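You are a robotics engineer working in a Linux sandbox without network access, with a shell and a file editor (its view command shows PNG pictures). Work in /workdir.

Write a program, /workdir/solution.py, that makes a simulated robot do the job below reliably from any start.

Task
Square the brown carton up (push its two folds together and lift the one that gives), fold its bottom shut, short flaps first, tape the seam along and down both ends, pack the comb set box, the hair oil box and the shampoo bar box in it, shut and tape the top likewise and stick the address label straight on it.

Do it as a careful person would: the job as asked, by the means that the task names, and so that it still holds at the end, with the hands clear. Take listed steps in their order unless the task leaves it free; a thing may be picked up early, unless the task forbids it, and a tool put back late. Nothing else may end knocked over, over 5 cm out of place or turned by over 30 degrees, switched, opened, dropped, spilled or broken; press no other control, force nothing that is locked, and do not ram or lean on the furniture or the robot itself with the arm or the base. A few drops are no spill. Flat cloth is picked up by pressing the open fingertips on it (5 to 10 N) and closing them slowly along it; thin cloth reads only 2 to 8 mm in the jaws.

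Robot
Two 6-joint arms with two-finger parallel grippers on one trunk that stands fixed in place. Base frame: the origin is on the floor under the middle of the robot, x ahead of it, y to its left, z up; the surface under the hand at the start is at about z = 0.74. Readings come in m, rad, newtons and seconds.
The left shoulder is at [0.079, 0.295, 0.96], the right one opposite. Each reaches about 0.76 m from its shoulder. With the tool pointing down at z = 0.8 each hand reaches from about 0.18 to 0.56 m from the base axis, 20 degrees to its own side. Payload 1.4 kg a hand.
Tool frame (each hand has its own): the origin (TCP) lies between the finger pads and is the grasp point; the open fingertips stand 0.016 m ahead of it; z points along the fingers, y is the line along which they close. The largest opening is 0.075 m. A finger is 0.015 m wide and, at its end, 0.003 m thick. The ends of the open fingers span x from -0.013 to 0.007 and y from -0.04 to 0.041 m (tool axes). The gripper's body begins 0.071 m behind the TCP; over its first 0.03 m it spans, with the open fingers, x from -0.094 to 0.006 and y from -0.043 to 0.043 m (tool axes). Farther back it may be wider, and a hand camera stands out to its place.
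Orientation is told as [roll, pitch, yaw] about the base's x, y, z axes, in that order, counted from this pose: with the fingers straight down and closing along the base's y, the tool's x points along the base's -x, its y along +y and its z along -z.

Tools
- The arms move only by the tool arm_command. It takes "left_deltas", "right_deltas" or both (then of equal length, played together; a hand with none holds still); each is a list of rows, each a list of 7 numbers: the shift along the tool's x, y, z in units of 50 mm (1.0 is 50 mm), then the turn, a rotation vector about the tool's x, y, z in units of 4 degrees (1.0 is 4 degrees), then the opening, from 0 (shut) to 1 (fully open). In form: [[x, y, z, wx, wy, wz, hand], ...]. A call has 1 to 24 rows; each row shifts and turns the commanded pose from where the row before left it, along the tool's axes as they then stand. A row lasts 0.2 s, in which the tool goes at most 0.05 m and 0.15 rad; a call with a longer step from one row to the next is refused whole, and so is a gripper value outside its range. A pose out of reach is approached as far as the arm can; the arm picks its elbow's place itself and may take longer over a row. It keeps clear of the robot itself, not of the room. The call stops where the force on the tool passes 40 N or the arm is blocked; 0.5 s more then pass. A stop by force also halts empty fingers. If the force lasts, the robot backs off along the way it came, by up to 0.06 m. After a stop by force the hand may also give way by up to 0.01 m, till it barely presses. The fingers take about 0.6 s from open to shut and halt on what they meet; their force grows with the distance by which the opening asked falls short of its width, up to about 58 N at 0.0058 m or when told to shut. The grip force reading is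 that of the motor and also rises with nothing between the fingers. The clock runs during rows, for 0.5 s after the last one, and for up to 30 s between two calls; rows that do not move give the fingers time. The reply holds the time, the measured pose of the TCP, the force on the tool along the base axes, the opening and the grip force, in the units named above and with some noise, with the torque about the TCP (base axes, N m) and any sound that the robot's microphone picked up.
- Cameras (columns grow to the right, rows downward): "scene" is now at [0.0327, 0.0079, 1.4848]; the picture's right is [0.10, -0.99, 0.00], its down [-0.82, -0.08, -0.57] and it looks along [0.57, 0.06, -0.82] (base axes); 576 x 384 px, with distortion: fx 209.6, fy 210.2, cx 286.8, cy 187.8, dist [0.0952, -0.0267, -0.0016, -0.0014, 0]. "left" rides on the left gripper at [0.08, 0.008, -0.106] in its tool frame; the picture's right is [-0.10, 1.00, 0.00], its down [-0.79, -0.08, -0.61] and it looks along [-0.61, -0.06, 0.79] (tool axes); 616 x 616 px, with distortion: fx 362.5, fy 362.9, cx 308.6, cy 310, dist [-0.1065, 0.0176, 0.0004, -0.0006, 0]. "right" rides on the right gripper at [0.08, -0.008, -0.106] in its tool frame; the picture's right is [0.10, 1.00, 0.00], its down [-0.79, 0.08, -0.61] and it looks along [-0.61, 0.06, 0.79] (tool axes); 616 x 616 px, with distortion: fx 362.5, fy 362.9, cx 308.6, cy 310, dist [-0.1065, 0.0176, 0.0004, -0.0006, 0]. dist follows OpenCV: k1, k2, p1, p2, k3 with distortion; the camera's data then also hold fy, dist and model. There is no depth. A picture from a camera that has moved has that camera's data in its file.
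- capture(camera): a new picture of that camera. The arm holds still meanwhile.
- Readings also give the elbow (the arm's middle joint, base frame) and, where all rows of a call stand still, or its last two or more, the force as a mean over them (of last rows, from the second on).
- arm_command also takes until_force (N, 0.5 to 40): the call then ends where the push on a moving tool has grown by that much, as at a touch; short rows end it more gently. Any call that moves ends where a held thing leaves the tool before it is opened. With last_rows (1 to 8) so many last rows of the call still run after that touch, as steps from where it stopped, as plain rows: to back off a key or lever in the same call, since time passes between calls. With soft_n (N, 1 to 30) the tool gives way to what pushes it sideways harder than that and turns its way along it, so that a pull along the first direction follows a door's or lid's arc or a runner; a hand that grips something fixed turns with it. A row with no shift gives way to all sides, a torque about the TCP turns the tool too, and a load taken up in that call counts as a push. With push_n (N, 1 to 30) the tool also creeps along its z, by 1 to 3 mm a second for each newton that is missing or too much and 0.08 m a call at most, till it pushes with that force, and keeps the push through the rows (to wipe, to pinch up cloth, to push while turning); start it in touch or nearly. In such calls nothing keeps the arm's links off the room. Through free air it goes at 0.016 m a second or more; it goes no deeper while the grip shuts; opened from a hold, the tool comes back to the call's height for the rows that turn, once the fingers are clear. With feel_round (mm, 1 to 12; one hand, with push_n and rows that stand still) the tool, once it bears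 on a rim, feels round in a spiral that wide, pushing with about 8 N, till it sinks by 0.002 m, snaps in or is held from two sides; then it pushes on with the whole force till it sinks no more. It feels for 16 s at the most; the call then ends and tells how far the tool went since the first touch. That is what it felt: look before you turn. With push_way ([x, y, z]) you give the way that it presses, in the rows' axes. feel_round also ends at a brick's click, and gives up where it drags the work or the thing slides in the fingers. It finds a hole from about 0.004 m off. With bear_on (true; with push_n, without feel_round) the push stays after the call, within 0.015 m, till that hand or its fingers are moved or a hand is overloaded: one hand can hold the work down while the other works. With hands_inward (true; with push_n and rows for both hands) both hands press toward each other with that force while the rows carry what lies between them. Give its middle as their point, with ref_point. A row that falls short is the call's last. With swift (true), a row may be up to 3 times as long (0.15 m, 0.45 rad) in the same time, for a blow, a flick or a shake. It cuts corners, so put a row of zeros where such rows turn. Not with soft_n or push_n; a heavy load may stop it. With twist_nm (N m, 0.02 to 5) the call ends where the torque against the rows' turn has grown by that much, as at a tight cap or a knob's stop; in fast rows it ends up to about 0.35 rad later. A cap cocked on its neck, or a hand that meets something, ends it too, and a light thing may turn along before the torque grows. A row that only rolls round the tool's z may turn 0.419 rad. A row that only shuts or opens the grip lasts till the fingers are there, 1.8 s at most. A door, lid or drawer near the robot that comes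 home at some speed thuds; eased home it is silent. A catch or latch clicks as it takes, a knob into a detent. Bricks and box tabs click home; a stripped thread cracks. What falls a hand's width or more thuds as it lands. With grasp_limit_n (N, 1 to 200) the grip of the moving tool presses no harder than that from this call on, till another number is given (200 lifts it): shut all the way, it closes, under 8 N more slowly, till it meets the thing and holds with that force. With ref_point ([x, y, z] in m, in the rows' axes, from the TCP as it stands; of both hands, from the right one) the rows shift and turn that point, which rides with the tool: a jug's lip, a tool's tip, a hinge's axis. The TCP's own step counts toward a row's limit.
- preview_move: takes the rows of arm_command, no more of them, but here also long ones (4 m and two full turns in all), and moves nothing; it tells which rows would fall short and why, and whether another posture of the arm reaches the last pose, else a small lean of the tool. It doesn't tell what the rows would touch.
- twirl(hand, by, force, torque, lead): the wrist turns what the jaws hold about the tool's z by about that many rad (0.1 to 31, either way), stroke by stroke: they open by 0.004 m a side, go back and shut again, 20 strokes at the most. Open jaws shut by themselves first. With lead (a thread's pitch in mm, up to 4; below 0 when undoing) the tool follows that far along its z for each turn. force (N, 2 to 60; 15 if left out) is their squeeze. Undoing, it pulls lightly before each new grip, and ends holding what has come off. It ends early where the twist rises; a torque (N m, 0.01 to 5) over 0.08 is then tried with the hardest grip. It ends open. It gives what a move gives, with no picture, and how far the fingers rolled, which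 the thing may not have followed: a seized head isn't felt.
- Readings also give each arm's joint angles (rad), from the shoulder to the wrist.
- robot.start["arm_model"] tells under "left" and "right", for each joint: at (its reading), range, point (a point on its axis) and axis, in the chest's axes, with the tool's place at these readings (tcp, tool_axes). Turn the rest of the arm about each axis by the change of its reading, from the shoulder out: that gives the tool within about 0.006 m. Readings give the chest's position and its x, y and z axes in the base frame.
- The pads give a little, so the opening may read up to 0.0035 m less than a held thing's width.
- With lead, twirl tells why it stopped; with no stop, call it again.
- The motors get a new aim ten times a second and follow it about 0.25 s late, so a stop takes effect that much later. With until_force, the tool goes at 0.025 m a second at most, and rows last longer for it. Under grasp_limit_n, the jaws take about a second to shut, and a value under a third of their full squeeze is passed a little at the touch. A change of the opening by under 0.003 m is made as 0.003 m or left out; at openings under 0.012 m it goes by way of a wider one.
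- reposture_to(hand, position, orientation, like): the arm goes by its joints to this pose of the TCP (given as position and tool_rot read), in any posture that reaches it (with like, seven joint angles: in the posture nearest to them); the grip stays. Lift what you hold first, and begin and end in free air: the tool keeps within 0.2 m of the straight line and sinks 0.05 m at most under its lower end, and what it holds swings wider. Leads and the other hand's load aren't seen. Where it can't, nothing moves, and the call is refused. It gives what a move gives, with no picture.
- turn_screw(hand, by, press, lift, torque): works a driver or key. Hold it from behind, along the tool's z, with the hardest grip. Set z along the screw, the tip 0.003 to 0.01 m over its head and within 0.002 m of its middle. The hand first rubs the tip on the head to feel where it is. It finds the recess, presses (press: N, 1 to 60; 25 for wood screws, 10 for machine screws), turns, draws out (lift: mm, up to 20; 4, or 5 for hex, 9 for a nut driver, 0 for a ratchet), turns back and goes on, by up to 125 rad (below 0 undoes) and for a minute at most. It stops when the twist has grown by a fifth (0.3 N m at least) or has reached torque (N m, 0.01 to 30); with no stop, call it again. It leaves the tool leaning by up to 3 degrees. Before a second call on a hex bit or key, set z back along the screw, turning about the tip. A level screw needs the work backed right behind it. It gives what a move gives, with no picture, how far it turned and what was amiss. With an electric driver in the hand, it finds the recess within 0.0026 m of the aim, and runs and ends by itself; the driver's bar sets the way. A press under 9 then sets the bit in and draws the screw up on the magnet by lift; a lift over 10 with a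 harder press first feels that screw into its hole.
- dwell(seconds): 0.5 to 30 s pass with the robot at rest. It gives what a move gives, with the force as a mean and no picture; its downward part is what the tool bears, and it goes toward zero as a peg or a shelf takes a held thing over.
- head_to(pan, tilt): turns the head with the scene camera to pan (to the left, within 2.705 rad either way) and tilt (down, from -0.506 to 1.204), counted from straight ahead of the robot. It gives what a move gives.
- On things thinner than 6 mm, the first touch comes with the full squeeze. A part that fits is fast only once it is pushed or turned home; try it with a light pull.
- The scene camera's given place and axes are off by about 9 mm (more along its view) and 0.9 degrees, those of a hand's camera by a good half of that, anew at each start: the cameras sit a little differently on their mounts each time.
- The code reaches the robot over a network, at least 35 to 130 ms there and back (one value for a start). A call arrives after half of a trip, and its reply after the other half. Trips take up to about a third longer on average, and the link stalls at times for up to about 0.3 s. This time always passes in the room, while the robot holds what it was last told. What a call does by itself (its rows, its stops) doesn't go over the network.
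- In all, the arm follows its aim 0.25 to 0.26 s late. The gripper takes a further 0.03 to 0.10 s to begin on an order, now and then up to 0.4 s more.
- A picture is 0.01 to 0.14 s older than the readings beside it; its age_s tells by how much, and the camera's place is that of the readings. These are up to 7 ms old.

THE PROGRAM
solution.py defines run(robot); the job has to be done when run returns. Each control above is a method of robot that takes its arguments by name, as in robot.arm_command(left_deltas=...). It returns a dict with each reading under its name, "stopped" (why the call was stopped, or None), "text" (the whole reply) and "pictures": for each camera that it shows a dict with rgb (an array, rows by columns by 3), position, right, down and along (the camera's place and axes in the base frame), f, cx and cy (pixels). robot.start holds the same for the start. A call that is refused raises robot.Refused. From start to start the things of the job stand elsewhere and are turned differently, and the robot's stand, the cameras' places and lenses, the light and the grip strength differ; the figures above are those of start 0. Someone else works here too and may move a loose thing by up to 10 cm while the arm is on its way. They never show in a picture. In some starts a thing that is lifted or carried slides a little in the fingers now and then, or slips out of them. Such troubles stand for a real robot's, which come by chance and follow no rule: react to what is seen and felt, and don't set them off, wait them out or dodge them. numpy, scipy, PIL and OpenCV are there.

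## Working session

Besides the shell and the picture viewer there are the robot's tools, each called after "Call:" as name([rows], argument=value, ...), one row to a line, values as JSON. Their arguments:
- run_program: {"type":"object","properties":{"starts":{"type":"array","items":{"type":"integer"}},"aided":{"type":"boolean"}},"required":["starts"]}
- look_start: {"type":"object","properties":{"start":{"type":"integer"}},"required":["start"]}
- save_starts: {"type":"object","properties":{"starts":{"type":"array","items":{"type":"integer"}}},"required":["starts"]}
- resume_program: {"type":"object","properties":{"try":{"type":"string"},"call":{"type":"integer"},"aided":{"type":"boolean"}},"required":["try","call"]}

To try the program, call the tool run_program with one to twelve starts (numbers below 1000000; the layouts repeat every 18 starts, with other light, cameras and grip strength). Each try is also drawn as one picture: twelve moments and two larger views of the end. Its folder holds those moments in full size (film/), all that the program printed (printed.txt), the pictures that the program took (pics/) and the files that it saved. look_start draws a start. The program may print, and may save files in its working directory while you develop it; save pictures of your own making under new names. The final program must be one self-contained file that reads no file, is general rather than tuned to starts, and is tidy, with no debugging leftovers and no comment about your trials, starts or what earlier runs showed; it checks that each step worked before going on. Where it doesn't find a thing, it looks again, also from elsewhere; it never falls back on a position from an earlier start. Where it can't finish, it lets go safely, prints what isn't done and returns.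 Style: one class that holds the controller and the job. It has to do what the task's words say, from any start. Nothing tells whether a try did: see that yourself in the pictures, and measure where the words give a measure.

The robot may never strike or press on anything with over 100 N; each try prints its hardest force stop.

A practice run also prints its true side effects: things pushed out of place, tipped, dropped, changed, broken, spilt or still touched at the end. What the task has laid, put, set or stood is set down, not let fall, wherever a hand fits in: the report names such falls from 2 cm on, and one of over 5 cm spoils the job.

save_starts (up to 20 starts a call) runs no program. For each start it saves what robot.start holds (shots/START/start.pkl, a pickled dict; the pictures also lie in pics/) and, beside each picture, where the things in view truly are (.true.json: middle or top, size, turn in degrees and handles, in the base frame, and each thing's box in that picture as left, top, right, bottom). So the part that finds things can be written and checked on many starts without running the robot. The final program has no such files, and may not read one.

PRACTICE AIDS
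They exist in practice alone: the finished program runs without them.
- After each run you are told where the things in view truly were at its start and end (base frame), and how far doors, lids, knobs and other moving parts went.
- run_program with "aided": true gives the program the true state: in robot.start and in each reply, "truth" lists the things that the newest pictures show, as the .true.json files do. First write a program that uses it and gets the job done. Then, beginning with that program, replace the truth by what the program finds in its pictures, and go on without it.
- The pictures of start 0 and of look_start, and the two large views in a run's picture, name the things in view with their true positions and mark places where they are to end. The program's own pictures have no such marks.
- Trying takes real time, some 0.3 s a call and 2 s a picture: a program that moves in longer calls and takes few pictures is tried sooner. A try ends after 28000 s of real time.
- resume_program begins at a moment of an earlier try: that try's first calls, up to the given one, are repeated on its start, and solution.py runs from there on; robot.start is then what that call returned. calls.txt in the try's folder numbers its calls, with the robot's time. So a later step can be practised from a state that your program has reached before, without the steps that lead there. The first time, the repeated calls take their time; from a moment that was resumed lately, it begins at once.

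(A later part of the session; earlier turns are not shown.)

```bash
cd /workdir && cat src/00_head.py src/10_motion.py src/15_travel.py
```

```text
"""Square up, fold, tape, pack and label a brown carton with two arms.

The robot first calibrates its arms and cameras against each other. It knows each thing as a set of boxes, whose
outline it fits to the pictures. Every step is rehearsed on that model, to choose where and how it can be done.
"""
import contextlib
import copy
import functools
import itertools
import re

import cv2
import numpy as np
from scipy.ndimage import binary_dilation, binary_fill_holes
from scipy.sparse import coo_matrix
from scipy.sparse.csgraph import connected_components
from scipy.spatial.transform import Rotation

X, Y, Z = np.eye(3)
CORNERS = np.array(list(itertools.product((-0.5, 0.5), repeat=3)))
TABLE = 0.74
MAP, CELL = ((-0.15, 1.0), (-0.85, 0.85)), 0.004

# The robot.
HANDS = ("left", "right")
CAMERAS = HANDS + ("scene",)
SIDE = {"left": 1.0, "right": -1.0}
TOOL_DOWN = np.diag([-1.0, 1.0, -1.0])
FULL_OPENING = 0.075
TIP = np.array([-0.002, 0.0, 0.016])
JOINT_LOW = np.array([-2.583, -1.536, 0.035, -1.536, 0.035, -2.059])
JOINT_HIGH = np.array([3.019, 2.059, 3.054, 1.536, 3.107, 2.059])
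JOINT_FLEX = np.array([0, 0.0012, 0, 0.0075, 0.016, 0.016])
JOINT_STIFFNESS = np.array([80.0, 80.0, 80.0, 10.0, 10.0, 10.0])
JOINT_FRICTION = np.array([0.004, 0.010, 0.010, 0.007, 0.007, 0.006])
TRUNK = ((-.07, 0, .828), (.46, .86, .076))

# Balls (x, y, z, radius) that fill the arm: a finger, from its pad; the hand, in the tool's frame; the wrist motor.
FINGER_BALLS = np.array([(-.002, .003, .011, .005), (-.008, .007, -.008, .008), (-.030, .007, -.016, .007),
                         (-.006, .011, -.032, .012), (-.055, .012, -.038, .011), (-.005, .014, -.058, .015),
                         (-.045, .014, -.060, .016), (-.080, .014, -.060, .016)])
HAND_BALLS = np.array([(-.062, 0, -.104, .038), (-.026, 0, -.104, .038), (-.044, 0, -.125, .036),
                       (-.044, 0, -.170, .034), (.035, 0, -.122, .012), (.083, 0, -.118, .021)])
WRIST_BALLS = np.array([(.045, 0, .031), (.080, 0, .033), (.050, .045, .032)])

# How far the true robot may differ from its readings: joint offsets, arm base, camera shift and camera turn.
ARM_SPREAD = [0.01, 0.012, 0.015, 0.04, 0.03, 0.04] + [0.015] * 3 + [0.004, 0.004, 0.008] + [0.006] * 3
ERROR_SPREAD = np.array(ARM_SPREAD * 2 + [0.007, 0.007, 0.012] + [0.01] * 3)

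# Joint angles (degrees, the same for both arms) that show the table from all sides, high above the things on it.
REST = (0, -17, 103, 79, 90, 0)
SURVEY = ((12, -36, 154, 27, 67, 59), (-13, -39, 124, 66, 40, 66), (14, 2, 118, 36, 86, 109),
          (30, -13, 88, 72, 75, 79), (23, 24, 95, 54, 87, 64), (42, -8, 117, 60, 106, 30),
          (25, 25, 88, 62, 88, 1), (39, -6, 146, -12, 101, -86), (6, 11, 108, 44, 76, -60),
          (22, 25, 87, 64, 89, -87), (17, 13, 86, 51, 77, -90), (20, -24, 97, 72, 95, -67))

# Places of the left wrist (the right one's are mirrored) from which the hands watch the work.
LOOKOUTS = ((0.22, 0.32, 1.2), (0.33, 0.22, 1.27), (0.30, 0.36, 1.12))

# Colours as (log red/green, log blue/green), counted from the table's.
COLOURS = {"table": [(0, 0)], "grey": [(-.05, .17)], "brown": [(.165, -.16)], "pink": [(.2, .21)],
           "orange": [(.29, -.42), (.37, -.7), (.42, -1.0)], "yellow": [(.12, -.55), (.19, -.9), (.26, -1.3)],
           "teal": [(-.35, .15), (-.8, .17)], "red": [(.7, .05), (1.1, .03)]}
LOOKS = {"carton": ("brown",), "comb set box": ("teal",), "hair oil box": ("orange",), "shampoo bar box": ("pink",),
         "label": ("white",), "gun": ("red", "pink")}

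# The things. The carton's length lies along its seam; its flaps count near, left, far, right.
LENGTH, WIDTH, HEIGHT, FLAP, BOARD = 0.240, 0.170, 0.101, 0.0845, 0.004
ANGLES = {"corner": 6, "near": 7, "left": 8, "far": 9, "right": 10}
BOXES = {"comb set box": (.048, .150, .026), "hair oil box": (.042, .125, .040), "shampoo bar box": (.054, .078, .032)}
LABEL = (.114, .076, .001)
FEEDER = ((.026, 0, -.0378), (.118, .120, .0745))
HUB, ROLLER, HANDLE, GRIP = np.array([(.039, .009, .0555), (.142, -.053, .029), (-.085, -.018, .0325), (-.06, -.018, .022)])
GUN_BALLS = np.array([(x, y, z, .013) for x, y in ((.142, -.053), (.125, -.03)) for z in (.012, .042)]
                     + [(.038 + .03 * np.cos(a), .008 + .03 * np.sin(a), .027, .028) for a in np.arange(6) * np.pi / 3]
                     + [(x, -.018, .029, .016) for x in (-.05, -.08, -.11, -.14)])
ON_TABLE = np.array([.01, .01, 0, 0, 0, 5])
LEAFLET = (.420, .285, 18)
GUN_WEIGHT, GUN_CENTRE, GUN_HEIGHT, HANDLE_END = 4.2, np.array([.03, -.005, .027]), 0.057, 0.065

# The job. A crease springs back to a part of the angle at which it was held; boxes go to the far wall (1), the near
# wall (-1) or between the two; the fingertips reach so deep below a box's top.
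SPRING, CLAMP, TAPING_GRIP = 0.675, 5.0, (180, -15)
WALL = {"comb set box": 1, "hair oil box": -1, "shampoo bar box": 0}
DEPTH = {"comb set box": 0.017, "hair oil box": 0.017, "shampoo bar box": 0.012}
ENDS, TILT = (0, 180), (0, -25, 25)
BOX_GRIP = {"along": (0, -0.015, 0.015), "lean": (16, 6, 24), "tilt": (0, -15, 15)}
MOST_STRAIN, TRIES = 8.0, 5
STANDING = ("upside down", "upright")
STATIONS = {"squaring": (0.47, -0.04, 0), "upside down": (0.42, -0.06, 12),
            "taping": (0.415, -0.075, 48), "turning": (0.41, -0.05, 5), "packing": (0.42, -0.04, 5),
            "upright": (0.45, -0.135, 6), "gun": (0.38, -0.53, 45), "flipping": (0.41, -0.42, 185),
            "aside": (0.42, 0.42, 0)}
ASKEW = np.array([0.06, 0.12, 8]) / 45
CHANGING = ("aim", "opening", "push", "load", "carried", "working_point", "held", "grasp", "things", "stance", "touched",
            "gun_home")


def unit(v):
    v = np.asarray(v, float)
    return v / np.linalg.norm(v)


def rot(axis, degrees):
    return cv2.Rodrigues(unit(axis) * np.radians(degrees))[0]


def pose(position=(0, 0, 0), rotation=np.eye(3)):
    frame = np.eye(4)
    frame[:3, :3] = rotation
    frame[:3, 3] = position
    return frame


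def on_table(x, y, yaw):
    return pose((x, y, TABLE), rot(Z, yaw))


def yaw_of(frame):
    return np.degrees(np.arctan2(frame[1, 0], frame[0, 0]))


def wrapped(degrees, period=360):
    return (degrees + period / 2) % period - period / 2


def inverse(frame):
    return pose(-frame[:3, :3].T @ frame[:3, 3], frame[:3, :3].T)


def apply(frame, points):
    return np.asarray(points, float) @ frame[:3, :3].T + frame[:3, 3]


def shifted(frame, shift):
    return pose(frame[:3, 3] + np.asarray(shift, float), frame[:3, :3])


def turn_between(a, b):
    """Rotation vector, in the axes of frame a, that turns it into frame b."""
    return Rotation.from_matrix(a[:3, :3].T @ b[:3, :3]).as_rotvec()


def blend(a, b, t):
    return pose(a[:3, 3] + t * (b[:3, 3] - a[:3, 3]), a[:3, :3] @ cv2.Rodrigues(turn_between(a, b) * t)[0])


def tool_axes(fingers, camera_side):
    """Tool rotation with z along `fingers` and x (the camera's side) towards `camera_side`."""
    z = unit(fingers)
    x = unit(np.asarray(camera_side, float) - z * np.dot(z, camera_side))
    return np.column_stack([x, np.cross(z, x), z])


def down(yaw=0.0, lean=0.0):
    """Fingers down, turned by yaw, their tips leaning away from the camera's side by lean (degrees)."""
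    return rot(Z, yaw) @ rot(Y, -lean) @ TOOL_DOWN


def tip_at(point, rotation):
    """Tool pose that puts the fingertips at a point."""
    return pose(np.asarray(point, float) - rotation @ TIP, rotation)


def touch(frame, point, rotation, force=(0, 0, 0), finger=0):
    """Waypoint with the fingertips at a point of a frame, exerting a force; finger ±1 means one open finger's tip."""
    return frame @ tip_at(point, rotation) @ pose(-0.0385 * finger * Y), frame[:3, :3] @ force


def solids(boxes):
    """Frames and sizes of a list of boxes, as two arrays."""
    return np.array([b[0] for b in boxes]).reshape(-1, 4, 4), np.array([b[1] for b in boxes], float).reshape(-1, 3)


def distances(points, frames, sizes):
    """Distance of each point from each box (negative inside)."""
    beyond = np.abs(np.einsum("mji,nmj->nmi", frames[:, :3, :3], points[:, None] - frames[:, :3, 3])) - sizes / 2
    return np.linalg.norm(np.maximum(beyond, 0), axis=2) + np.minimum(beyond.max(axis=2), 0)


def first_hit(origin, lines, frames, sizes):
    """How far each line runs from its origin before it meets one of the boxes."""
    start = np.einsum("mji,...mj->...mi", frames[:, :3, :3], origin[..., None, :] - frames[:, :3, 3])
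    along = (lines @ frames[:, :3, :3]).transpose(1, 0, 2) + 1e-12
    a, b = (-sizes / 2 - start) / along, (sizes / 2 - start) / along
    enter, leave = np.minimum(a, b).max(2), np.maximum(a, b).min(2)
    return np.where((enter <= leave) & (enter > 0), enter, np.inf).min(1, initial=np.inf)


def edge_points(sizes, step):
    """Points along the edges of boxes: the box of each, its place in that box and the edge's direction."""
    found = []
    for index, size in enumerate(sizes):
        for axis in np.flatnonzero(size > 0.008):
            count = int(size[axis] / step) + 1
            grid = [(np.arange(count) + 0.5) / count - 0.5 if i == axis else (-0.5, 0.5) for i in range(3)]
            found += [(index, *(size * p), axis) for p in itertools.product(*grid)]
    found = np.array(found)
    return found[:, 0].astype(int), found[:, 1:4], np.eye(3)[found[:, 4].astype(int)]


def placed(frames, points):
    """Each point moved by its own frame."""
    return np.einsum("nij,nj->ni", frames[:, :3, :3], points) + frames[:, :3, 3]


def newton_step(residuals, x, nudge=1e-4):
    """One Gauss-Newton step towards the least squares of a function."""
    here = residuals(x)
    slopes = np.column_stack([(residuals(x + nudge * e) - here) / nudge for e in np.eye(len(x))])
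    return -np.linalg.solve(slopes.T @ slopes, slopes.T @ here)


def minimise(cost, start, low, high, enough=-np.inf, finest=0.03):
    """Pattern search within bounds; cost(x, best) may give up as soon as it is past the best so far."""
    chance, x, best, stride = np.random.default_rng(0), start, cost(start, np.inf), 0.32
    while stride > finest and best > enough:
        before, axes = best, np.eye(len(x))
        for way in np.vstack([axes, -axes, chance.normal(size=(2 * len(x), len(x))) / 2]):
            trial = np.clip(x + stride * (high - low) * way, low, high)
            value = cost(trial, best) if best > enough and np.any(trial != x) else best
            if value < best:
                x, best = trial, value
        if before - best < 0.02 * abs(before) + 0.01:
            stride /= 2
    return x, best


class Failed(Exception):
    """A step of the job could not be done."""


class CartonPacker:
    def __init__(self, robot):
        self.robot = robot
        self.state = robot.start
        self.chest = np.array(self.state["chest position"], float)
        self.command = {h: self.reading(h) for h in HANDS}
        self.aim = dict(self.command)
        self.opening = {h: self.width(h) for h in HANDS}
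        self.push = {h: np.zeros(3) for h in HANDS}
        self.drag = {h: np.zeros(6) for h in HANDS}
        self.errors = self.split_errors(np.zeros(len(ERROR_SPREAD)))
        self.mount = {h: inverse(self.command[h]) @ self.given_frame(self.state["pictures"][h]) for h in HANDS}
        self.table_colour = {}
        self.working_point = {h: TIP for h in HANDS}
        self.load = {h: (0.0, TIP) for h in HANDS}
        self.carried = {h: np.zeros((0, 4)) for h in HANDS}
        self.things = {}
        self.colours = dict(LOOKS)
        self.fixtures = {}
        self.table_corner = None
        self.stance = "lying"
        self.held = {h: None for h in HANDS}
        self.grasp = {h: np.eye(4) for h in HANDS}
        self.gun_home = None
        self.sounds, self.lost = "", None
        self.creased = set()
        self.last_seen = {}
        self.leeway, self.astray = 0.012, set()
        self.touched = ()
        self.rehearsing = False
        self.strains, self.tolerated = {}, np.inf

    # ------------------------------------------------------------------ kinematics

    def reading(self, hand):
        turn = Rotation.from_euler("xyz", self.state[hand + "_tool_rot"]).as_matrix()
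        return pose(self.state[hand + "_position"], turn @ TOOL_DOWN)

    def force(self, hand):
        return np.array(self.state[hand + "_contact_force"], float)

    def width(self, hand):
        return self.state[hand + "_gripper_width"]

    def links(self, hand, q):
        """Tool pose for joint angles, with a point and the axis of every joint."""
        side = SIDE[hand]
        offsets = ((0.06, 0.3 * side, 0), (0.02, 0, 0), (0, 0, 0.264), (-0.06, 0, 0.245), (0, 0, -0.074), (0, 0, 0))
        local_axes = (-side * Z, Y, Y, Y, side * X, side * Z)
        point, turn, points, axes = self.chest, np.eye(3), [], []
        for offset, axis, angle in zip(offsets, local_axes, q - (0, 0, 0, np.pi, np.pi / 2, 0)):
            point = point + turn @ offset
            points.append(point)
            axes.append(turn @ axis)
            turn = turn @ cv2.Rodrigues(axis * angle)[0]
        turn = turn @ TOOL_DOWN
        return pose(point + turn @ (0.044, 0, 0.1663), turn), np.array(points), np.array(axes)

    def joints_for(self, hand, frame):
        """Joint angles for a tool pose and their least distance from a limit (negative: out of reach)."""
        side = SIDE[hand]
        wrist = apply(frame, (-0.044, 0, -0.1663)) - self.chest - (0.06, 0.3 * side, 0)
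        azimuth = np.arctan2(wrist[1], wrist[0])
        c, s = np.cos(azimuth), np.sin(azimuth)
        m = np.array([[c, s, 0], [-s, c, 0], [0, 0, 1]]) @ frame[:3, :3] @ TOOL_DOWN
        pitch = np.pi + np.arctan2(m[0, 2], m[2, 2])
        if pitch > 1.7 * np.pi:
            pitch -= 2 * np.pi
        sway = -np.arcsin(np.clip(m[1, 2], -1, 1))
        roll = np.arctan2(m[1, 0], m[1, 1])
        out = np.hypot(wrist[0], wrist[1]) - 0.02 - 0.074 * np.sin(pitch)
        up = wrist[2] - 0.074 * np.cos(pitch)
        upper, fore = 0.264, np.hypot(0.245, 0.06)
        cosine = (out ** 2 + up ** 2 - upper ** 2 - fore ** 2) / (2 * upper * fore)
        bend = np.arccos(np.clip(cosine, -1, 1))
        shoulder = np.arctan2(out, up) - np.arctan2(fore * np.sin(bend), upper + fore * np.cos(bend))
        elbow = bend + np.arctan2(0.06, 0.245)
        q = np.array([-side * azimuth, shoulder, elbow, pitch - shoulder - elbow, np.pi / 2 + side * sway, side * roll])
        margin = min(np.min(q - JOINT_LOW), np.min(JOINT_HIGH - q), 4 * (0.985 - cosine))
        return q, margin

    def torques(self, hand, q, *loads):
        """Joint torques from forces, each given with its point of attack in the tool's frame."""
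        frame, points, axes = self.links(hand, q)
        return np.sum(axes * sum(np.cross(apply(frame, at) - points, force) for force, at in loads), axis=1)

    def sag(self, hand, q):
        """How far the weight of the hand and its load bends each joint beyond its reading."""
        weight, centre = self.load[hand]
        return JOINT_FLEX * self.torques(hand, q, (-11.0 * Z, (-0.04, 0, -0.13)), (-weight * Z, centre))

    def true_pose(self, hand, q, errors=None):
        errors = self.errors[hand] if errors is None else errors
        return shifted(self.links(hand, q + errors[:6] + self.sag(hand, q))[0], errors[6:9])

    def motor_angles(self, hand, frame):
        """Joint readings at which the tool truly has this pose."""
        q = self.joints_for(hand, shifted(frame, -self.errors[hand][6:9]))[0]
        return q - self.errors[hand][:6] - self.sag(hand, q)

    def tool(self, hand):
        return self.true_pose(hand, self.joints_for(hand, self.reading(hand))[0])

    def reach(self, hand, frames):
        """The least margin to the joints' limits over these tool poses."""
        worst = np.inf
        for frame in frames:
            q, margin = self.joints_for(hand, shifted(frame, -self.errors[hand][6:9]))
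            q = q - self.errors[hand][:6]
            worst = min(worst, margin, np.min(q - JOINT_LOW), np.min(JOINT_HIGH - q))
        return worst

    def balls(self, hand, frame, opening, loaded=True):
        """Centres and radii of balls that fill an arm, from the fingertips to the upper arm."""
        q = self.joints_for(hand, frame)[0]
        _, points, axes = self.links(hand, q)
        finger = FINGER_BALLS + (0, max(opening, self.size(self.held[hand])[0]) / 2, 0, 0)
        on_tool = np.vstack([finger, finger * (1, -1, 1, 1), HAND_BALLS] + [self.carried[hand]] * loaded)
        shoulder, elbow, fore, wrist = points[1:5]
        motor = wrist + np.outer(WRIST_BALLS[:, 0], SIDE[hand] * axes[4]) + np.outer(WRIST_BALLS[:, 1], unit(fore - wrist))
        arm = np.vstack([np.linspace(fore, elbow, 6), np.linspace(elbow, shoulder, 6)[1:4]])
        radii = np.r_[on_tool[:, 3], WRIST_BALLS[:, 2], .042, .032, .03, .032, .04, .045, .04, .04, .04]
        return np.vstack([apply(frame, on_tool[:, :3]), motor, arm]), radii

    def body_gap(self, hand, frame, arm):
        """Spare room between an arm's balls and the trunk, the head's column and the arm's own foot.

        The robot also minds that room itself, at the pose that it takes itself to have.
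        """
        def gap(centres, radii):
            trunk = distances(centres, *solids([(pose(TRUNK[0]), TRUNK[1])]))[:, 0]
            column = np.hypot(centres[:, 0] + 0.04, centres[:, 1]) - 0.025
            from_foot = centres - (0.06, 0.3 * SIDE[hand], 0.965)
            foot = np.linalg.norm(np.c_[from_foot[:, :2], np.maximum(from_foot[:, 2], 0)], axis=1) - 0.055
            return np.min((np.minimum.reduce([trunk, column, foot]) - radii)[:-8])

        if gap(*arm) > 0.06:
            return gap(*arm) - self.leeway
        centres, radii = self.balls(hand, self.commanded(hand, frame), self.opening[hand], False)
        return min(gap(*arm), gap(centres, radii + self.leeway - 0.009 * (np.arange(len(radii)) < 2 * len(FINGER_BALLS))))

    @staticmethod
    def gap_between(one, other):
        return np.min(np.linalg.norm(one[0][:, None] - other[0], axis=2) - one[1][:, None] - other[1])

    # ------------------------------------------------------------------ motion

    def call(self, name, **arguments):
        if self.rehearsing:
            return self.state
        try:
            reply = getattr(self.robot, name)(**arguments)
        except self.robot.Refused as refusal:
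            raise Failed(f"the robot refused a call ({refusal})") from None
        self.sounds += "".join(line for line in reply["text"].splitlines() if line.startswith("heard"))
        if "time_s" in reply:
            self.state = reply
        return reply

    def check(self, condition, complaint):
        if not (condition or self.rehearsing):
            raise Failed(complaint)

    def wait(self, seconds):
        self.call("dwell", seconds=seconds)

    def grip(self, hand, opening, force=200):
        """Work the fingers alone, and wait till they are there."""
        self.opening[hand] = opening
        self.send({hand + "_deltas": [[0] * 6 + [opening / FULL_OPENING]], "grasp_limit_n": force})

    def both(self, path, speed=1.0):
        """Move both hands, each along the path that a function gives for its side."""
        self.move(path(SIDE["left"]), path(SIDE["right"]), speed)

    def move(self, left=None, right=None, speed=1.0):
        """Lead the hands through waypoints.

        A waypoint is a tool pose, an opening (m), a force for the fingertips to exert (N), or a tuple of these.
        """
        paths = {h: p if isinstance(p, list) else [p] for h, p in zip(HANDS, (left, right)) if p is not None}
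        rows = {h: [] for h in paths}
        at = {h: (self.opening[h], self.push[h], self.aim[h]) for h in paths}
        for i in range(max(map(len, paths.values()))):
            goals, count = {h: list(at[h]) for h in paths}, 1
            for h, path in paths.items():
                entry = path[min(i, len(path) - 1)]
                for part in entry if isinstance(entry, tuple) else (entry,):
                    goals[h][np.ndim(part)] = part
                size = max(np.linalg.norm(goals[h][2][:3, 3] - at[h][2][:3, 3]) / 0.035,
                           np.linalg.norm(turn_between(at[h][2], goals[h][2])) / 0.11)
                size += np.linalg.norm(goals[h][1] - at[h][1]) / 6
                count = max(count, int(np.ceil(size / (2.5 if self.rehearsing else speed) - 1e-6)))
            for h in paths:
                for t in np.arange(1, count + 1) / count:
                    rows[h].append((goals[h][0], at[h][1] + t * (goals[h][1] - at[h][1]), blend(at[h][2], goals[h][2], t)))
            at = goals
        (self.judge if self.rehearsing else self.play)(rows)

    def play(self, rows):
        """Send rows of (opening, force, pose)."""
        for first in range(0, len(next(iter(rows.values()))), 24):
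            deltas, sent = {h + "_deltas": [] for h in rows}, {h: [] for h in rows}
            for h, listed in rows.items():
                before = self.motor_angles(h, self.aim[h])
                for self.opening[h], self.push[h], self.aim[h] in listed[first:first + 24]:
                    q = self.motor_angles(h, self.aim[h])
                    self.drag[h] = np.clip(self.drag[h] + 2 * (q - before), -JOINT_FRICTION, JOINT_FRICTION)
                    deltas[h + "_deltas"].append(self.row(h, q))
                    sent[h].append((self.opening[h], self.push[h], self.command[h]))
                    before = q
            self.send(deltas, sent)

    def send(self, deltas, sent=None):
        """Make a call of rows. Where it is cut short, work out from what was sent how the robot is now commanded."""
        reply = self.call("arm_command", **deltas)
        why = reply["stopped"] or "".join(re.findall(".*out of reach.*", reply["text"]))
        if not why:
            return
        row = re.search(r"row (\d+)", why)
        for h in sent if sent and row else ():
            self.opening[h], self.push[h], self.command[h] = sent[h][min(int(row[1]), len(sent[h])) - 1]
        for h in HANDS:
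            if reply["stopped"]:
                self.command[h], self.push[h], self.astray = self.reading(h), np.zeros(3), set()
            elif f"{h} hand" in why:
                self.command[h] = self.links(h, self.pushing(h, self.joints_for(h, self.reading(h))[0]))[0]
                self.astray.add(h)
            if reply["stopped"] or h + "_deltas" in deltas:
                self.aim[h], self.drag[h] = self.tool(h), np.zeros(6)
        self.leeway += 0.002 * ("would meet" in why)
        raise Failed(f"the arms were stopped ({why.split(';')[0]})")

    def pushing(self, hand, q):
        """The joint angles to command, for the soft joints to bear the load and exert the force at these."""
        weight, centre = self.load[hand]
        return q + self.torques(hand, q, (self.push[hand], self.working_point[hand]), (weight * Z, centre)) / JOINT_STIFFNESS

    def row(self, hand, q):
        """The row that commands these joint readings, with allowance for friction and for the force to exert."""
        q = self.pushing(hand, q) + self.drag[hand]
        frame = self.links(hand, np.clip(q, JOINT_LOW + 0.002, JOINT_HIGH - 0.002))[0]
        shift = apply(inverse(self.command[hand]), frame[:3, 3])
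        turn = turn_between(self.command[hand], frame)
        part = 1 / max(1.0, np.linalg.norm(shift) / 0.049, np.linalg.norm(turn) / 0.148)
        self.command[hand] = blend(self.command[hand], frame, part)
        opening = np.clip(self.opening[hand] / FULL_OPENING, 0, 1)
        return [float(v) for v in (*(part * shift / 0.05), *(part * np.degrees(turn) / 4), opening)]

    def commanded(self, hand, frame):
        """The pose that the robot takes itself to be told, for the tool to have this one."""
        return self.links(hand, self.pushing(hand, self.motor_angles(hand, frame)))[0]

    def follow(self, hand, path, slack, complaint, speed=1.0):
        """Lead a hand through waypoints, as long as it keeps up with them."""
        for waypoint in path:
            self.move(**{hand: waypoint}, speed=speed)
            self.check(np.linalg.norm(self.miss(hand)) < slack, complaint)

    def miss(self, hand):
        """Where the working point is, counted from where it is meant to be."""
        if self.rehearsing:
            return np.zeros(3)
        return apply(self.tool(hand), self.working_point[hand]) - apply(self.aim[hand], self.working_point[hand])

    def settle(self, *hands, tolerance=0.0012):
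        """In free air, take up what the joints' friction has left of the last motion."""
        for _ in range(4):
            off = [h for h in hands if np.linalg.norm(self.miss(h)) > tolerance]
            if not off:
                return
            deltas = {}
            for h in off:
                wanted = self.motor_angles(h, self.aim[h])
                lag = wanted - self.joints_for(h, self.reading(h))[0]
                self.drag[h] = np.clip(self.drag[h] + lag, -JOINT_FRICTION - 0.03, JOINT_FRICTION + 0.03)
                deltas[h + "_deltas"] = [self.row(h, wanted)]
            self.send(deltas)


    # ------------------------------------------------------------------ ways through free air

    def by_joints(self, hand, start, end):
        """Tool poses on the way that turns every joint evenly, from one set of angles to another."""
        count = int(np.abs(start - end).max() / 0.095) + 1
        return (self.true_pose(hand, start + (end - start) * t) for t in np.arange(1, count + 1) / count)

    def way(self, hand, goal, opening):
        """Joint angles that lead to a goal clear of everything known, or None. A tree of ways grows from each end."""
        other, boxes, ends = HANDS[hand == "left"], self.surroundings(), (self.aim[hand], goal)
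        other = self.balls(other, self.aim[other], self.opening[other])

        def gaps(frame):
            centres, radii = self.balls(hand, frame, opening)
            return np.r_[self.gap_between((centres, radii), other) - self.leeway, self.body_gap(hand, frame, (centres, radii)),
                         np.min(distances(centres, *boxes) - radii[:, None], axis=0)]

        def clear(frame):
            needed = [gap + 0.1 * max(0.02, np.linalg.norm(frame[:3, 3] - end[:3, 3])) - 0.005 for gap, end in zip(tight, ends)]
            return np.all(gaps(frame) > np.minimum(np.minimum(*needed), 0.022))

        def free(start, end):
            return all(map(clear, self.by_joints(hand, start, end)))

        tight, chance = [gaps(end) for end in ends], np.random.default_rng(0)
        trees = [[[self.motor_angles(hand, end)]] for end in ends]
        for i in range(2500):
            branch = trees[i % 2][chance.integers(len(trees[i % 2]))]
            if i:
                stride = chance.choice((0.04, 0.1, 0.25))
                frame = self.true_pose(hand, branch[-1] + chance.normal(size=6) * stride * chance.integers(2))
                frame = shifted(frame, (chance.normal(size=3) + 0.7 * Z) * stride / 4)
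                q = self.motor_angles(hand, frame)
                if self.reach(hand, [frame]) < 0.04 or not free(branch[-1], q):
                    continue
                branch = branch + [q]
                trees[i % 2].append(branch)
            facing = min(trees[1 - i % 2], key=lambda b: np.linalg.norm(b[-1] - branch[-1]))
            if free(branch[-1], facing[-1]):
                stops = (branch + facing[::-1])[::-1 if i % 2 else 1]
                for k in range(len(stops) - 2, 0, -1):
                    if free(stops[k - 1], stops[k + 1]):
                        del stops[k]
                return stops
        return None

    def travel(self, hand, goal, opening=None):
        """Go to a pose through free air, with a short halt at each bend of the way."""
        opening = self.opening[hand] if opening is None else opening
        if self.rehearsing:
            return self.judge({hand: [(opening, 0 * Z, goal)]})
        for tries_left in (2, 1, 0):
            narrow = min(opening, self.opening[hand])
            stops = self.way(hand, goal, narrow)
            self.check(stops, f"the {hand} arm finds no free way")
            legs = [list(self.by_joints(hand, start, end)) for start, end in zip(stops, stops[1:])]
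            path = [frame for leg in legs for frame in leg + leg[-1:]][:-2]
            try:
                self.move(**{hand: [(frame, narrow, 0 * Z) for frame in path] + [(goal, opening, 0 * Z)]}, speed=1.25)
                return self.regain_command(hand) if hand in self.astray else None
            except Failed:
                if self.state["stopped"] or not tries_left:
                    raise

    def regain_command(self, hand):
        """A pose out of reach leaves the robot with a command that is not known; tell it the present one outright."""
        frame = self.command[hand]
        lag = self.joints_for(hand, frame)[0] - self.pushing(hand, self.joints_for(hand, self.reading(hand))[0])
        if hand not in self.astray and np.abs(lag).max() < 0.045:
            return
        with contextlib.suppress(Failed):
            self.call("reposture_to", hand=hand, position=frame[:3, 3].tolist(), like=self.state[hand + "_joint angles"],
                      orientation=Rotation.from_matrix(frame[:3, :3] @ TOOL_DOWN).as_euler("xyz").tolist())
            self.astray.discard(hand)
```

```bash
cd /workdir && cat src/38_plan.py src/40_square.py
```

```text
    # ------------------------------------------------------------------ rehearsal

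    def strain(self, what, margin, comfort):
        """Count a margin that is less than comfortable: 1 where nothing is left of it."""
        self.strains[what] = max(self.strains.get(what, 0), max(0, 1 - margin / comfort) ** 2)
        if self.rehearsing and sum(self.strains.values()) > self.tolerated:
            raise Failed("the step is too strained")

    def judge(self, rows):
        """Go through rows in thought, minding the joints' limits and the gaps around the arms."""
        for h, listed in rows.items():
            self.strain((h, "reach"), self.reach(h, [frame for _, _, frame in listed]), 0.1)
        passed = {h: [] for h in rows}
        for row in zip(*rows.values()):
            for h, (self.opening[h], self.push[h], self.aim[h]) in zip(rows, row):
                if self.push[h].any():
                    q = self.pushing(h, self.motor_angles(h, self.aim[h]))
                    self.strain((h, "reach"), min(np.min(q - JOINT_LOW), np.min(JOINT_HIGH - q)) + 0.05, 0.1)
            arms = {h: self.balls(h, self.aim[h], self.opening[h]) for h in HANDS}
            self.strain("arms", self.gap_between(*arms.values()) - self.leeway + 0.005, 0.015)
            for h in rows:
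                self.strain((h, "body"), self.body_gap(h, self.aim[h], arms[h]), 0.012)
                passed[h].append(np.column_stack(arms[h]))
        for name, boxes in self.obstacles().items():
            for h in rows:
                balls = np.array(passed[h])
                if name in self.touched:
                    balls = balls[:, -12:]
                elif name == "table":
                    balls = balls[:, np.r_[2:8, 10:22, -12:0]]
                balls = balls.reshape(-1, 4)
                gap = np.min(distances(balls[:, :3], *solids(boxes)) - balls[:, 3:])
                self.strain((h, name), max(gap, gap / 8) if name.startswith("cloth") else gap, 0.008)

    def sweep(self, name, *places):
        """Note that a thing passes through these places; in a rehearsal, mind what it would meet there."""
        if not self.rehearsing:
            return
        frames, sizes = solids(self.parts(name, whole=True))
        part, local, _ = edge_points(sizes, 0.03)
        local = apply(inverse(self.place(name)), placed(frames[part], local))
        points = np.vstack([apply(place, local) for place in places])
        for other, boxes in {**self.obstacles(name, "table"), "trunk": [(pose(TRUNK[0]), TRUNK[1])]}.items():
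            gap = distances(points, *solids(boxes)).min()
            self.strain((name, other), min(gap, 6 * gap), 0.015)

    def stand(self, name, place):
        """Note that a thing comes to stand at a place; in a rehearsal, mind that it has room there."""
        self.put(name, place)
        self.sweep(name, place)
        margin = self.inland(place[:3, 3]) - (0.01 if name in BOXES else 0.05)
        self.strain((name, "table"), min(margin, 8 * margin), 0.05)

    def inland(self, point):
        """How far a point lies inside the table's near edge."""
        return apply(inverse(self.table_corner), point)[0]

    def rehearse(self, step, values, tolerated=np.inf):
        """How much a step would strain; the rehearsal is given up past what is tolerated."""
        before = {n: getattr(self, n) for n in CHANGING}
        self.__dict__.update({n: copy.copy(value) for n, value in before.items()})
        self.rehearsing, self.strains, self.tolerated = True, {}, tolerated
        try:
            with contextlib.suppress(Failed):
                step(**values)
        finally:
            self.__dict__.update(before, rehearsing=False)
        return sum(self.strains.values())

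    def plan(self, step, **settings):
        """The least strain of a step and the values for it; each setting is given as (preferred, lowest, highest)."""
        preferred, low, high = np.array(list(settings.values()), float).reshape(-1, 3).T

        def cost(x, best):
            fee = np.sum(((x - preferred) / (high - low)) ** 2)
            return fee + (self.rehearse(step, dict(zip(settings, x)), best - fee) if fee < best else 0)

        best, least = minimise(cost, preferred, low, high, enough=0.05) if settings else ((), 0)
        if 5 < least < 100:
            start, first = None, np.inf
            for x in np.random.default_rng(0).uniform(low, high, (60, len(low))):
                start, first = min((start, first), (x, cost(x, first)), key=lambda found: found[1])
            best = min((best, least), minimise(cost, start, low, high, enough=0.05), key=lambda found: found[1])[0]
        values = dict(zip(settings, best))
        return self.rehearse(step, values), values

    def do(self, step, **settings):
        """Do a step with the values that strain least."""
        strain, values = self.plan(step, **settings)
        self.check(strain < MOST_STRAIN, "there is no room for it")
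        step(**values)

    def choose(self, steps, start=None, **settings):
        """The strain, the step and the values of the first of these steps that is easy, or else of the easiest.

        With a start, the carton may first be slid to a station that is sought from there.
        """
        planned = []
        for step in steps:
            strain, values = self.plan(step, **settings)
            if start is not None and strain > 1:
                strain = min(strain, self.station(step, start, **settings)[0])
            planned.append((strain, step, values))
            if strain < 1:
                break
        return min(planned, key=lambda p: p[0])

    def usual(self, what):
        """The usual place for a step. Where the robot stands askew, it moves to the side on which the table is nearer.

        If that leaves no table under the gun, it lies along the table's edge.
        """
        place = STATIONS[what] + ASKEW * yaw_of(self.table_corner)
        if what != "gun" or self.inland((*place[:2], TABLE)) > 0:
            return place
        along_edge = apply(inverse(self.table_corner), self.chest)[1] - 0.65
        return np.r_[apply(self.table_corner, (0.09, along_edge, 0))[:2], yaw_of(self.table_corner) - 90]

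    @staticmethod
    def around(x, y, yaw, span=1.0, prefix=""):
        """Settings for a place on the table."""
        return {prefix + name: (value, value - span * reach, value + span * reach)
                for name, value, reach in (("x", x, 0.15), ("y", y, 0.15), ("yaw", yaw, 45))}

    def station(self, step, start, **settings):
        """The least strain of a step and the carton's best place for it, sought from a place (x, y, yaw)."""
        def there(x, y, yaw, **values):
            self.sweep("carton", *[blend(self.place("carton"), on_table(x, y, yaw), t) for t in (0.5, 0.75)])
            self.stand("carton", on_table(x, y, yaw))
            step(**values)

        def slid(x, y, yaw, **values):
            slide(x, y, yaw, **{name: values.pop("slide " + name) for name in ways})
            self.withdraw(self.centre("carton"))
            step(**values)

        (slides, ways), found = self.sliding(), []
        for span in (0.3, 1.0):
            strain, values = self.plan(there, **self.around(*start, span), **settings)
            hardship, slide, _ = self.choose(slides, **self.around(values["x"], values["y"], values["yaw"], 0.04), **ways)
            if hardship > 1.5:
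                strain, values = self.plan(slid, **self.around(*start, span), **settings, **{"slide " + n: way for n, way in ways.items()})
            found.append((strain, (values["x"], values["y"], values["yaw"])))
            if strain < 0.5:
                break
        return min(found)

    def make_room(self, step, start, **settings):
        """Slide the carton to a better place if it stands badly for a step."""
        strain = self.plan(step, **settings)[0]
        least, place = self.station(step, start, **settings) if strain > 1 else (strain, None)
        for _ in range(3):
            if strain < max(1, least + 0.7) or np.all(np.abs(self.things["carton"][[0, 1, 5]] - place) < (0.006, 0.008, 3)):
                return
            slides, ways = self.sliding()
            ways.update(self.around(*place, 0.04))
            self.do(self.choose(slides, **ways)[1], **ways)
            self.observe("carton")
            strain = self.plan(step, **settings)[0]

    def work(self, step, start, **settings):
        self.make_room(step, start, **settings)
        self.do(step, **settings)

    # ------------------------------------------------------------------ moving the carton

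    def sliding(self):
        """The steps that can slide the carton as it now is, and their settings."""
        if self.stance == "lying":
            return [self.slide_flat], {"left": (0, -0.09, 0.09), "right": (0, -0.09, 0.09), "tilt": (14, 10, 30), "lean": (10, -20, 35)}
        return [functools.partial(self.slide_standing, across) for across in (0, 1)], {"left": (0, -40, 60), "right": (45, -40, 60)}

    def slide_flat(self, x, y, yaw, left, right, tilt, lean):
        """Push the flat carton's two folds together and, so held, slide it to another place."""
        start, goal = self.place("carton"), on_table(x, y, yaw)
        places = [blend(start, goal, t) for t in (0.25, 0.5, 0.75, 1)]

        def fold(side, frame, gap=0.0, height=0.0025, force=0.0):
            point = (left if side > 0 else right, side * (LENGTH / 2 + 0.003 + gap) - WIDTH * (side < 0), height)
            return touch(frame, point, rot(X, -side * tilt) @ down(0, lean), -side * force * unit((left - right, LENGTH + WIDTH, 0)), finger=side)

        self.touched = ("carton",)
        self.sweep("carton", *places)
        for h in HANDS:
            self.travel(h, fold(SIDE[h], start, 0.008, 0.07)[0], FULL_OPENING)
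        self.glance("carton")
        self.both(lambda s: fold(s, start, 0.008, 0.02))
        self.settle(*HANDS)
        self.both(lambda s: [fold(s, start, 0.007), fold(s, start), fold(s, start, force=5)], 0.3)
        self.stand("carton", goal)
        self.both(lambda s: [fold(s, place, 0, 0.014, 6) for place in [start] + places] + [fold(s, goal, 0, 0.006, 6)], 0.4)
        self.both(lambda s: [fold(s, goal, 0, 0.006), fold(s, goal, 0.007, 0.007), fold(s, goal, 0.008, 0.06)], 0.6)

    def turn_flat(self, turn):
        """Push on the far end of the flat carton's left fold, so that it turns and its right fold comes nearer."""
        start, pivot = self.place("carton"), np.array([-0.17, -WIDTH / 2, 0])
        places = [start @ pose(pivot, rot(Z, -angle)) @ pose(-pivot) for angle in np.linspace(0, turn, 5)]

        def fold(frame, gap=0.0, height=0.003):
            return touch(frame, (0.1, LENGTH / 2 + 0.009 + gap, height), down(-90, 5))

        self.touched = ("carton",)
        self.sweep("carton", *places[1:])
        self.travel("left", fold(start, 0.012, 0.05)[0], 0.0)
        self.glance("carton")
        self.move(left=fold(start, 0.012, 0.015))
        self.settle("left")
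        self.stand("carton", places[-1])
        self.move(left=[fold(start, 0.012), *map(fold, places), fold(places[-1], 0.012), fold(places[-1], 0.012, 0.05)], speed=0.4)

    @staticmethod
    def end_wall(side, frame, x, z, gap, force, lean, lift=0.0):
        """Waypoint with closed fingertips at one of the carton's end walls."""
        rotation = rot(Y, -lean) @ (rot(X, -45) @ down(-12) if side > 0 else rot(X, 34) @ down(-26))
        return touch(frame, (x, side * (LENGTH / 2 + 0.0035 + gap), z), rotation, (0, -side * force, lift))

    def clamp(self, wall):
        """Close in on the carton from both ends; wall(side, gap, force) gives the waypoints."""
        self.touched = ("carton",)
        for h in HANDS:
            self.travel(h, wall(SIDE[h], 0.035, 0)[0], 0.0)
        self.glance("carton")
        self.both(lambda s: wall(s, 0.015, 0))
        self.settle(*HANDS)
        self.both(lambda s: wall(s, 0.002, 0), 0.3)
        self.both(lambda s: wall(s, 0.002, CLAMP), 0.5)
        self.check(abs((self.miss("left") - self.miss("right")) @ self.push["left"]) < 0.012 * CLAMP, "the carton is not between the hands")

    def slide_standing(self, across, x, y, yaw, left, right):
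        """Hold the carton between two fingertips, by its ends or across, and slide it to another place."""
        start, height = self.place("carton"), self.rim()[2, 3] - TABLE - 0.03
        goal = on_table(x, y, yaw + np.clip(yaw - yaw_of(start), -2.5, 2.5) * (self.stance == "upright"))
        places = [blend(start, goal, t) for t in (0.25, 0.5, 0.75, 1)]

        def wall(side, gap, force, frame=start, up=0.0):
            frame, gap = frame @ pose(rotation=rot(Z, -90 * across)), gap - across * (LENGTH - WIDTH) / 2
            return self.end_wall(side, frame, 0, height + up, gap, force, left if side > 0 else right)

        self.sweep("carton", *places)
        self.clamp(wall)
        self.stand("carton", goal)
        self.both(lambda s: [wall(s, 0.002, CLAMP, place, 0.003) for place in places]
                  + [wall(s, 0.002, CLAMP, goal), wall(s, 0.002, 0, goal)], 0.5)
        self.both(lambda s: wall(s, 0.035, 0, goal))

    # ------------------------------------------------------------------ squaring up

    def pin_lip(self, lip):
        """Press on the strip by which the lower layer stands out. Its height is felt against the table's."""
        def press(x, height):
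            self.move(left=lip(x, height, 8), speed=0.25)
            return apply(self.tool("left"), TIP)[2] - TABLE

        table = press(-0.144, 0.005)
        for x, rise in ((-0.131, 0.0075), (-0.128, 0.009), (-0.125, 0.006), (-0.122, 0.0105)):
            height = 0.01 if self.rehearsing else table + rise
            self.move(left=[shifted(self.aim["left"], 0.008 * Z), (lip(x - 0.013, height)[0], 0 * Z)], speed=0.5)
            self.settle("left", tolerance=0.0008)
            self.move(left=lip(x, height), speed=0.25)
            if 0.0012 < press(x, max(0.005, height - rise + 0.002)) - table < 0.0052 or self.rehearsing:
                return
        raise Failed("the lower layer is not under the finger")

    def open_up(self, to, along, tilt, lean, pitch, swing, pin):
        """Pin the lower layer, push the right fold towards the left one and lift it.

        Then, with the fingers astride that fold, hold the walls well past square, so that they spring back to square.
        """
        carton, start = self.place("carton"), self.angle("corner")

        def lip(x, z, force=0.0):
            return touch(carton, (x, pin, z), tool_axes(rot(Y, pitch) @ rot(Z, -swing) @ X, Y), -force * Z)

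        def fold(angle, gap=0.0, up=0.0):
            point = (along, -LENGTH / 2 - gap, up) + rot(X, -angle) @ (-0.157 * Y)
            return touch(carton, point, rot(X, tilt) @ down(0, lean), finger=-1)

        def astride(angle, force=0.0, gap=0.0, up=0.0):
            over = 0.072 - 0.013 * np.tan(np.radians(angle - 90)) - gap
            point = (along, over - LENGTH / 2, 0.007 + up) + rot(X, -angle) @ (-WIDTH * Y)
            return touch(carton, point, rot(X, 10) @ down(0, min(lean, 25)), -force * Z, finger=1)

        self.touched = ("carton",)
        if start < 75:
            start *= start > 10
            self.strain(("left", "edge"), self.inland(apply(carton, (-0.146, pin, 0))), 0.015)
            self.strain(("right", "leverage"), 0.01 - along, 0.045)
            self.travel("left", lip(-0.147, 0.04)[0], 0.0)
            self.travel("right", fold(start, 0.023, 0.07)[0], FULL_OPENING)
            self.glance("carton")
            self.move(lip(-0.144, 0.012), fold(start, 0.023, 0.02))
            self.settle(*HANDS)
            self.pin_lip(lip)
            self.move(right=[fold(start, 0.022, 0.004), fold(start, 0.007, 0.004)], speed=0.25)
            self.move(right=[fold(a) for a in (5, 12, 25, 45, 60, 75, 90, 100) if a > start], speed=0.4)
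            for corner in (22, 35, 100):
                self.bend(corner=corner)
                self.sweep("carton", carton)
            self.move(right=[astride(100), astride(100, 4)], speed=0.4)
            self.move(left=[lip(-0.14, 0.018), lip(-0.15, 0.04)])
        else:
            self.travel("right", astride(start, 0, 0.012, 0.05)[0], FULL_OPENING)
            self.glance("carton")
            self.move(right=[astride(start, 0, 0.012, 0.003), astride(start), astride(start, 4)], speed=0.4)
        self.move(right=[astride(a, f) for a, f in zip(np.linspace(self.angle("corner"), to, 5)[1:], (4, 3, 2, 1))], speed=0.4)
        self.bend(corner=to)
        self.sweep("carton", carton)
        self.wait(15)
        self.bend(corner=SPRING * to)
        self.move(right=[astride(a, 0, 0, 0.002) for a in np.linspace(to, 100, 4)] + [astride(85, 0, 0, 0.01), astride(85, 0, 0.01, 0.05)], speed=0.4)

    # ------------------------------------------------------------------ turning the carton

    def stand_up(self, x, y, yaw, swing):
        """Take the lying carton by its uppermost bottom flap and stand it on its top flaps."""
        start, goal = self.place("carton") @ pose(0.135 * X), on_table(x, y, yaw) @ pose(-0.0865 * X)
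        stages = [(start, 16, 0), (blend(start, goal, 0.2), 25, 0.02), (goal, 50, 0.02), (goal, 70, 0.015)]

        def flap(foot, turn, slope, back=0.0, up=0.0):
            hinge = foot @ pose(rot(Y, turn) @ (-0.185, 0, 0.1715) + up * Z, rot(Y, slope))
            return hinge @ pose(-(0.062 + back) * X, rot(Y, -90) @ down(90) @ rot(Y, -swing))

        self.touched = ("carton",)
        self.sweep("carton", *[foot @ pose(up * Z, rot(Y, turn)) @ pose(-0.135 * X) for foot, turn, up in stages])
        self.travel("right", flap(start, 0, 16, 0.05), FULL_OPENING)
        self.glance("carton")
        self.settle("right")
        self.move(right=flap(start, 0, 16), speed=0.5)
        self.settle("right")
        self.grip("right", 0.0, 30)
        self.stance = "upside down"
        self.stand("carton", on_table(x, y, yaw))
        self.move(right=[flap(foot, turn, turn, up=up) for foot, turn, up in stages], speed=0.6)
        self.move(right=[(flap(goal, 70, 70), -2 * Z), flap(goal, 80, 72), flap(goal, 90, 74), 0 * Z], speed=0.4)
        self.grip("right", 0.05)
        self.move(right=[flap(goal, 90, 68, 0.015), flap(goal, 90, 55, 0.02, 0.05), flap(goal, 90, 50, 0.02, 0.08)])

    def roll_over(self, x, y, yaw):
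        """Hold the carton between two fingertips, near its closed end, and roll it away by a quarter turn.

        The stages give its turn from upside down, where the edge that it rests on is and how hard the hands bear down.
        """
        length, goal, first = HEIGHT + FLAP + 0.001, on_table(x, y, yaw), self.stance == "upside down"
        halfway = pose((0.01 - length / 2) * X)
        stages = [(0, .0865, 0), (10, .05, 0), (20, .01, 0), (32, -.03, 0), (42, -.03, 1), (52, -.03, 1), (62, -.03, 1),
                  (72, -.03, 0), (81, -.03, 0), (90, -.03, 0), (90.1, .01, 0)] if first else \
                 [(90.1, .01, 0), (91, .01, 3), (100, .01, 3), (110, .01, 3), (120, .01, 2.5), (130, .01, 2), (140, 0, 0),
                  (150, -.02, 0), (165, -.05, 0), (180, -.0865, 0)]
        rolled = [pose(pivot * X, rot(Y, turn)) @ pose((-0.0865, 0, -length * (turn > 90))) for turn, pivot, _ in stages]
        start = self.place("carton") @ (np.eye(4) if first else inverse(halfway))

        def wall(side, gap, force, frame=start, stage=0, up=0.0):
            (turn, _, press), (out, _, height) = stages[stage], apply(rolled[stage], (-0.066, 0, 0.164))
            return self.end_wall(side, frame, out, height + up, gap, force, (side < 0) * np.interp(turn, (90, 180), (50, 15)), -press)

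        turning, own = [blend(start, goal, t) for t in (0.25, 0.5, 0.75, 1)], inverse(start @ rolled[0]) @ self.place("carton")
        self.sweep("carton", *[frame @ rolled[0] @ own for frame in turning], *[goal @ frame @ own for frame in rolled[1::2]])
        self.clamp(wall)
        self.stance = "on its side" if first else "upright"
        self.bend(corner=90, near=0, left=0, far=0, right=0)
        self.stand("carton", goal @ halfway if first else goal)
        self.both(lambda s: [wall(s, 0.002, CLAMP, place, 0, 0.004 * first) for place in turning], 0.5)
        self.both(lambda s: [wall(s, 0.002, CLAMP, goal, i) for i in range(1, len(stages))] + [wall(s, 0.002, 0, goal, -1)], 0.5)
        self.both(lambda s: wall(s, 0.03, 0, goal, -1, 0.01))
```

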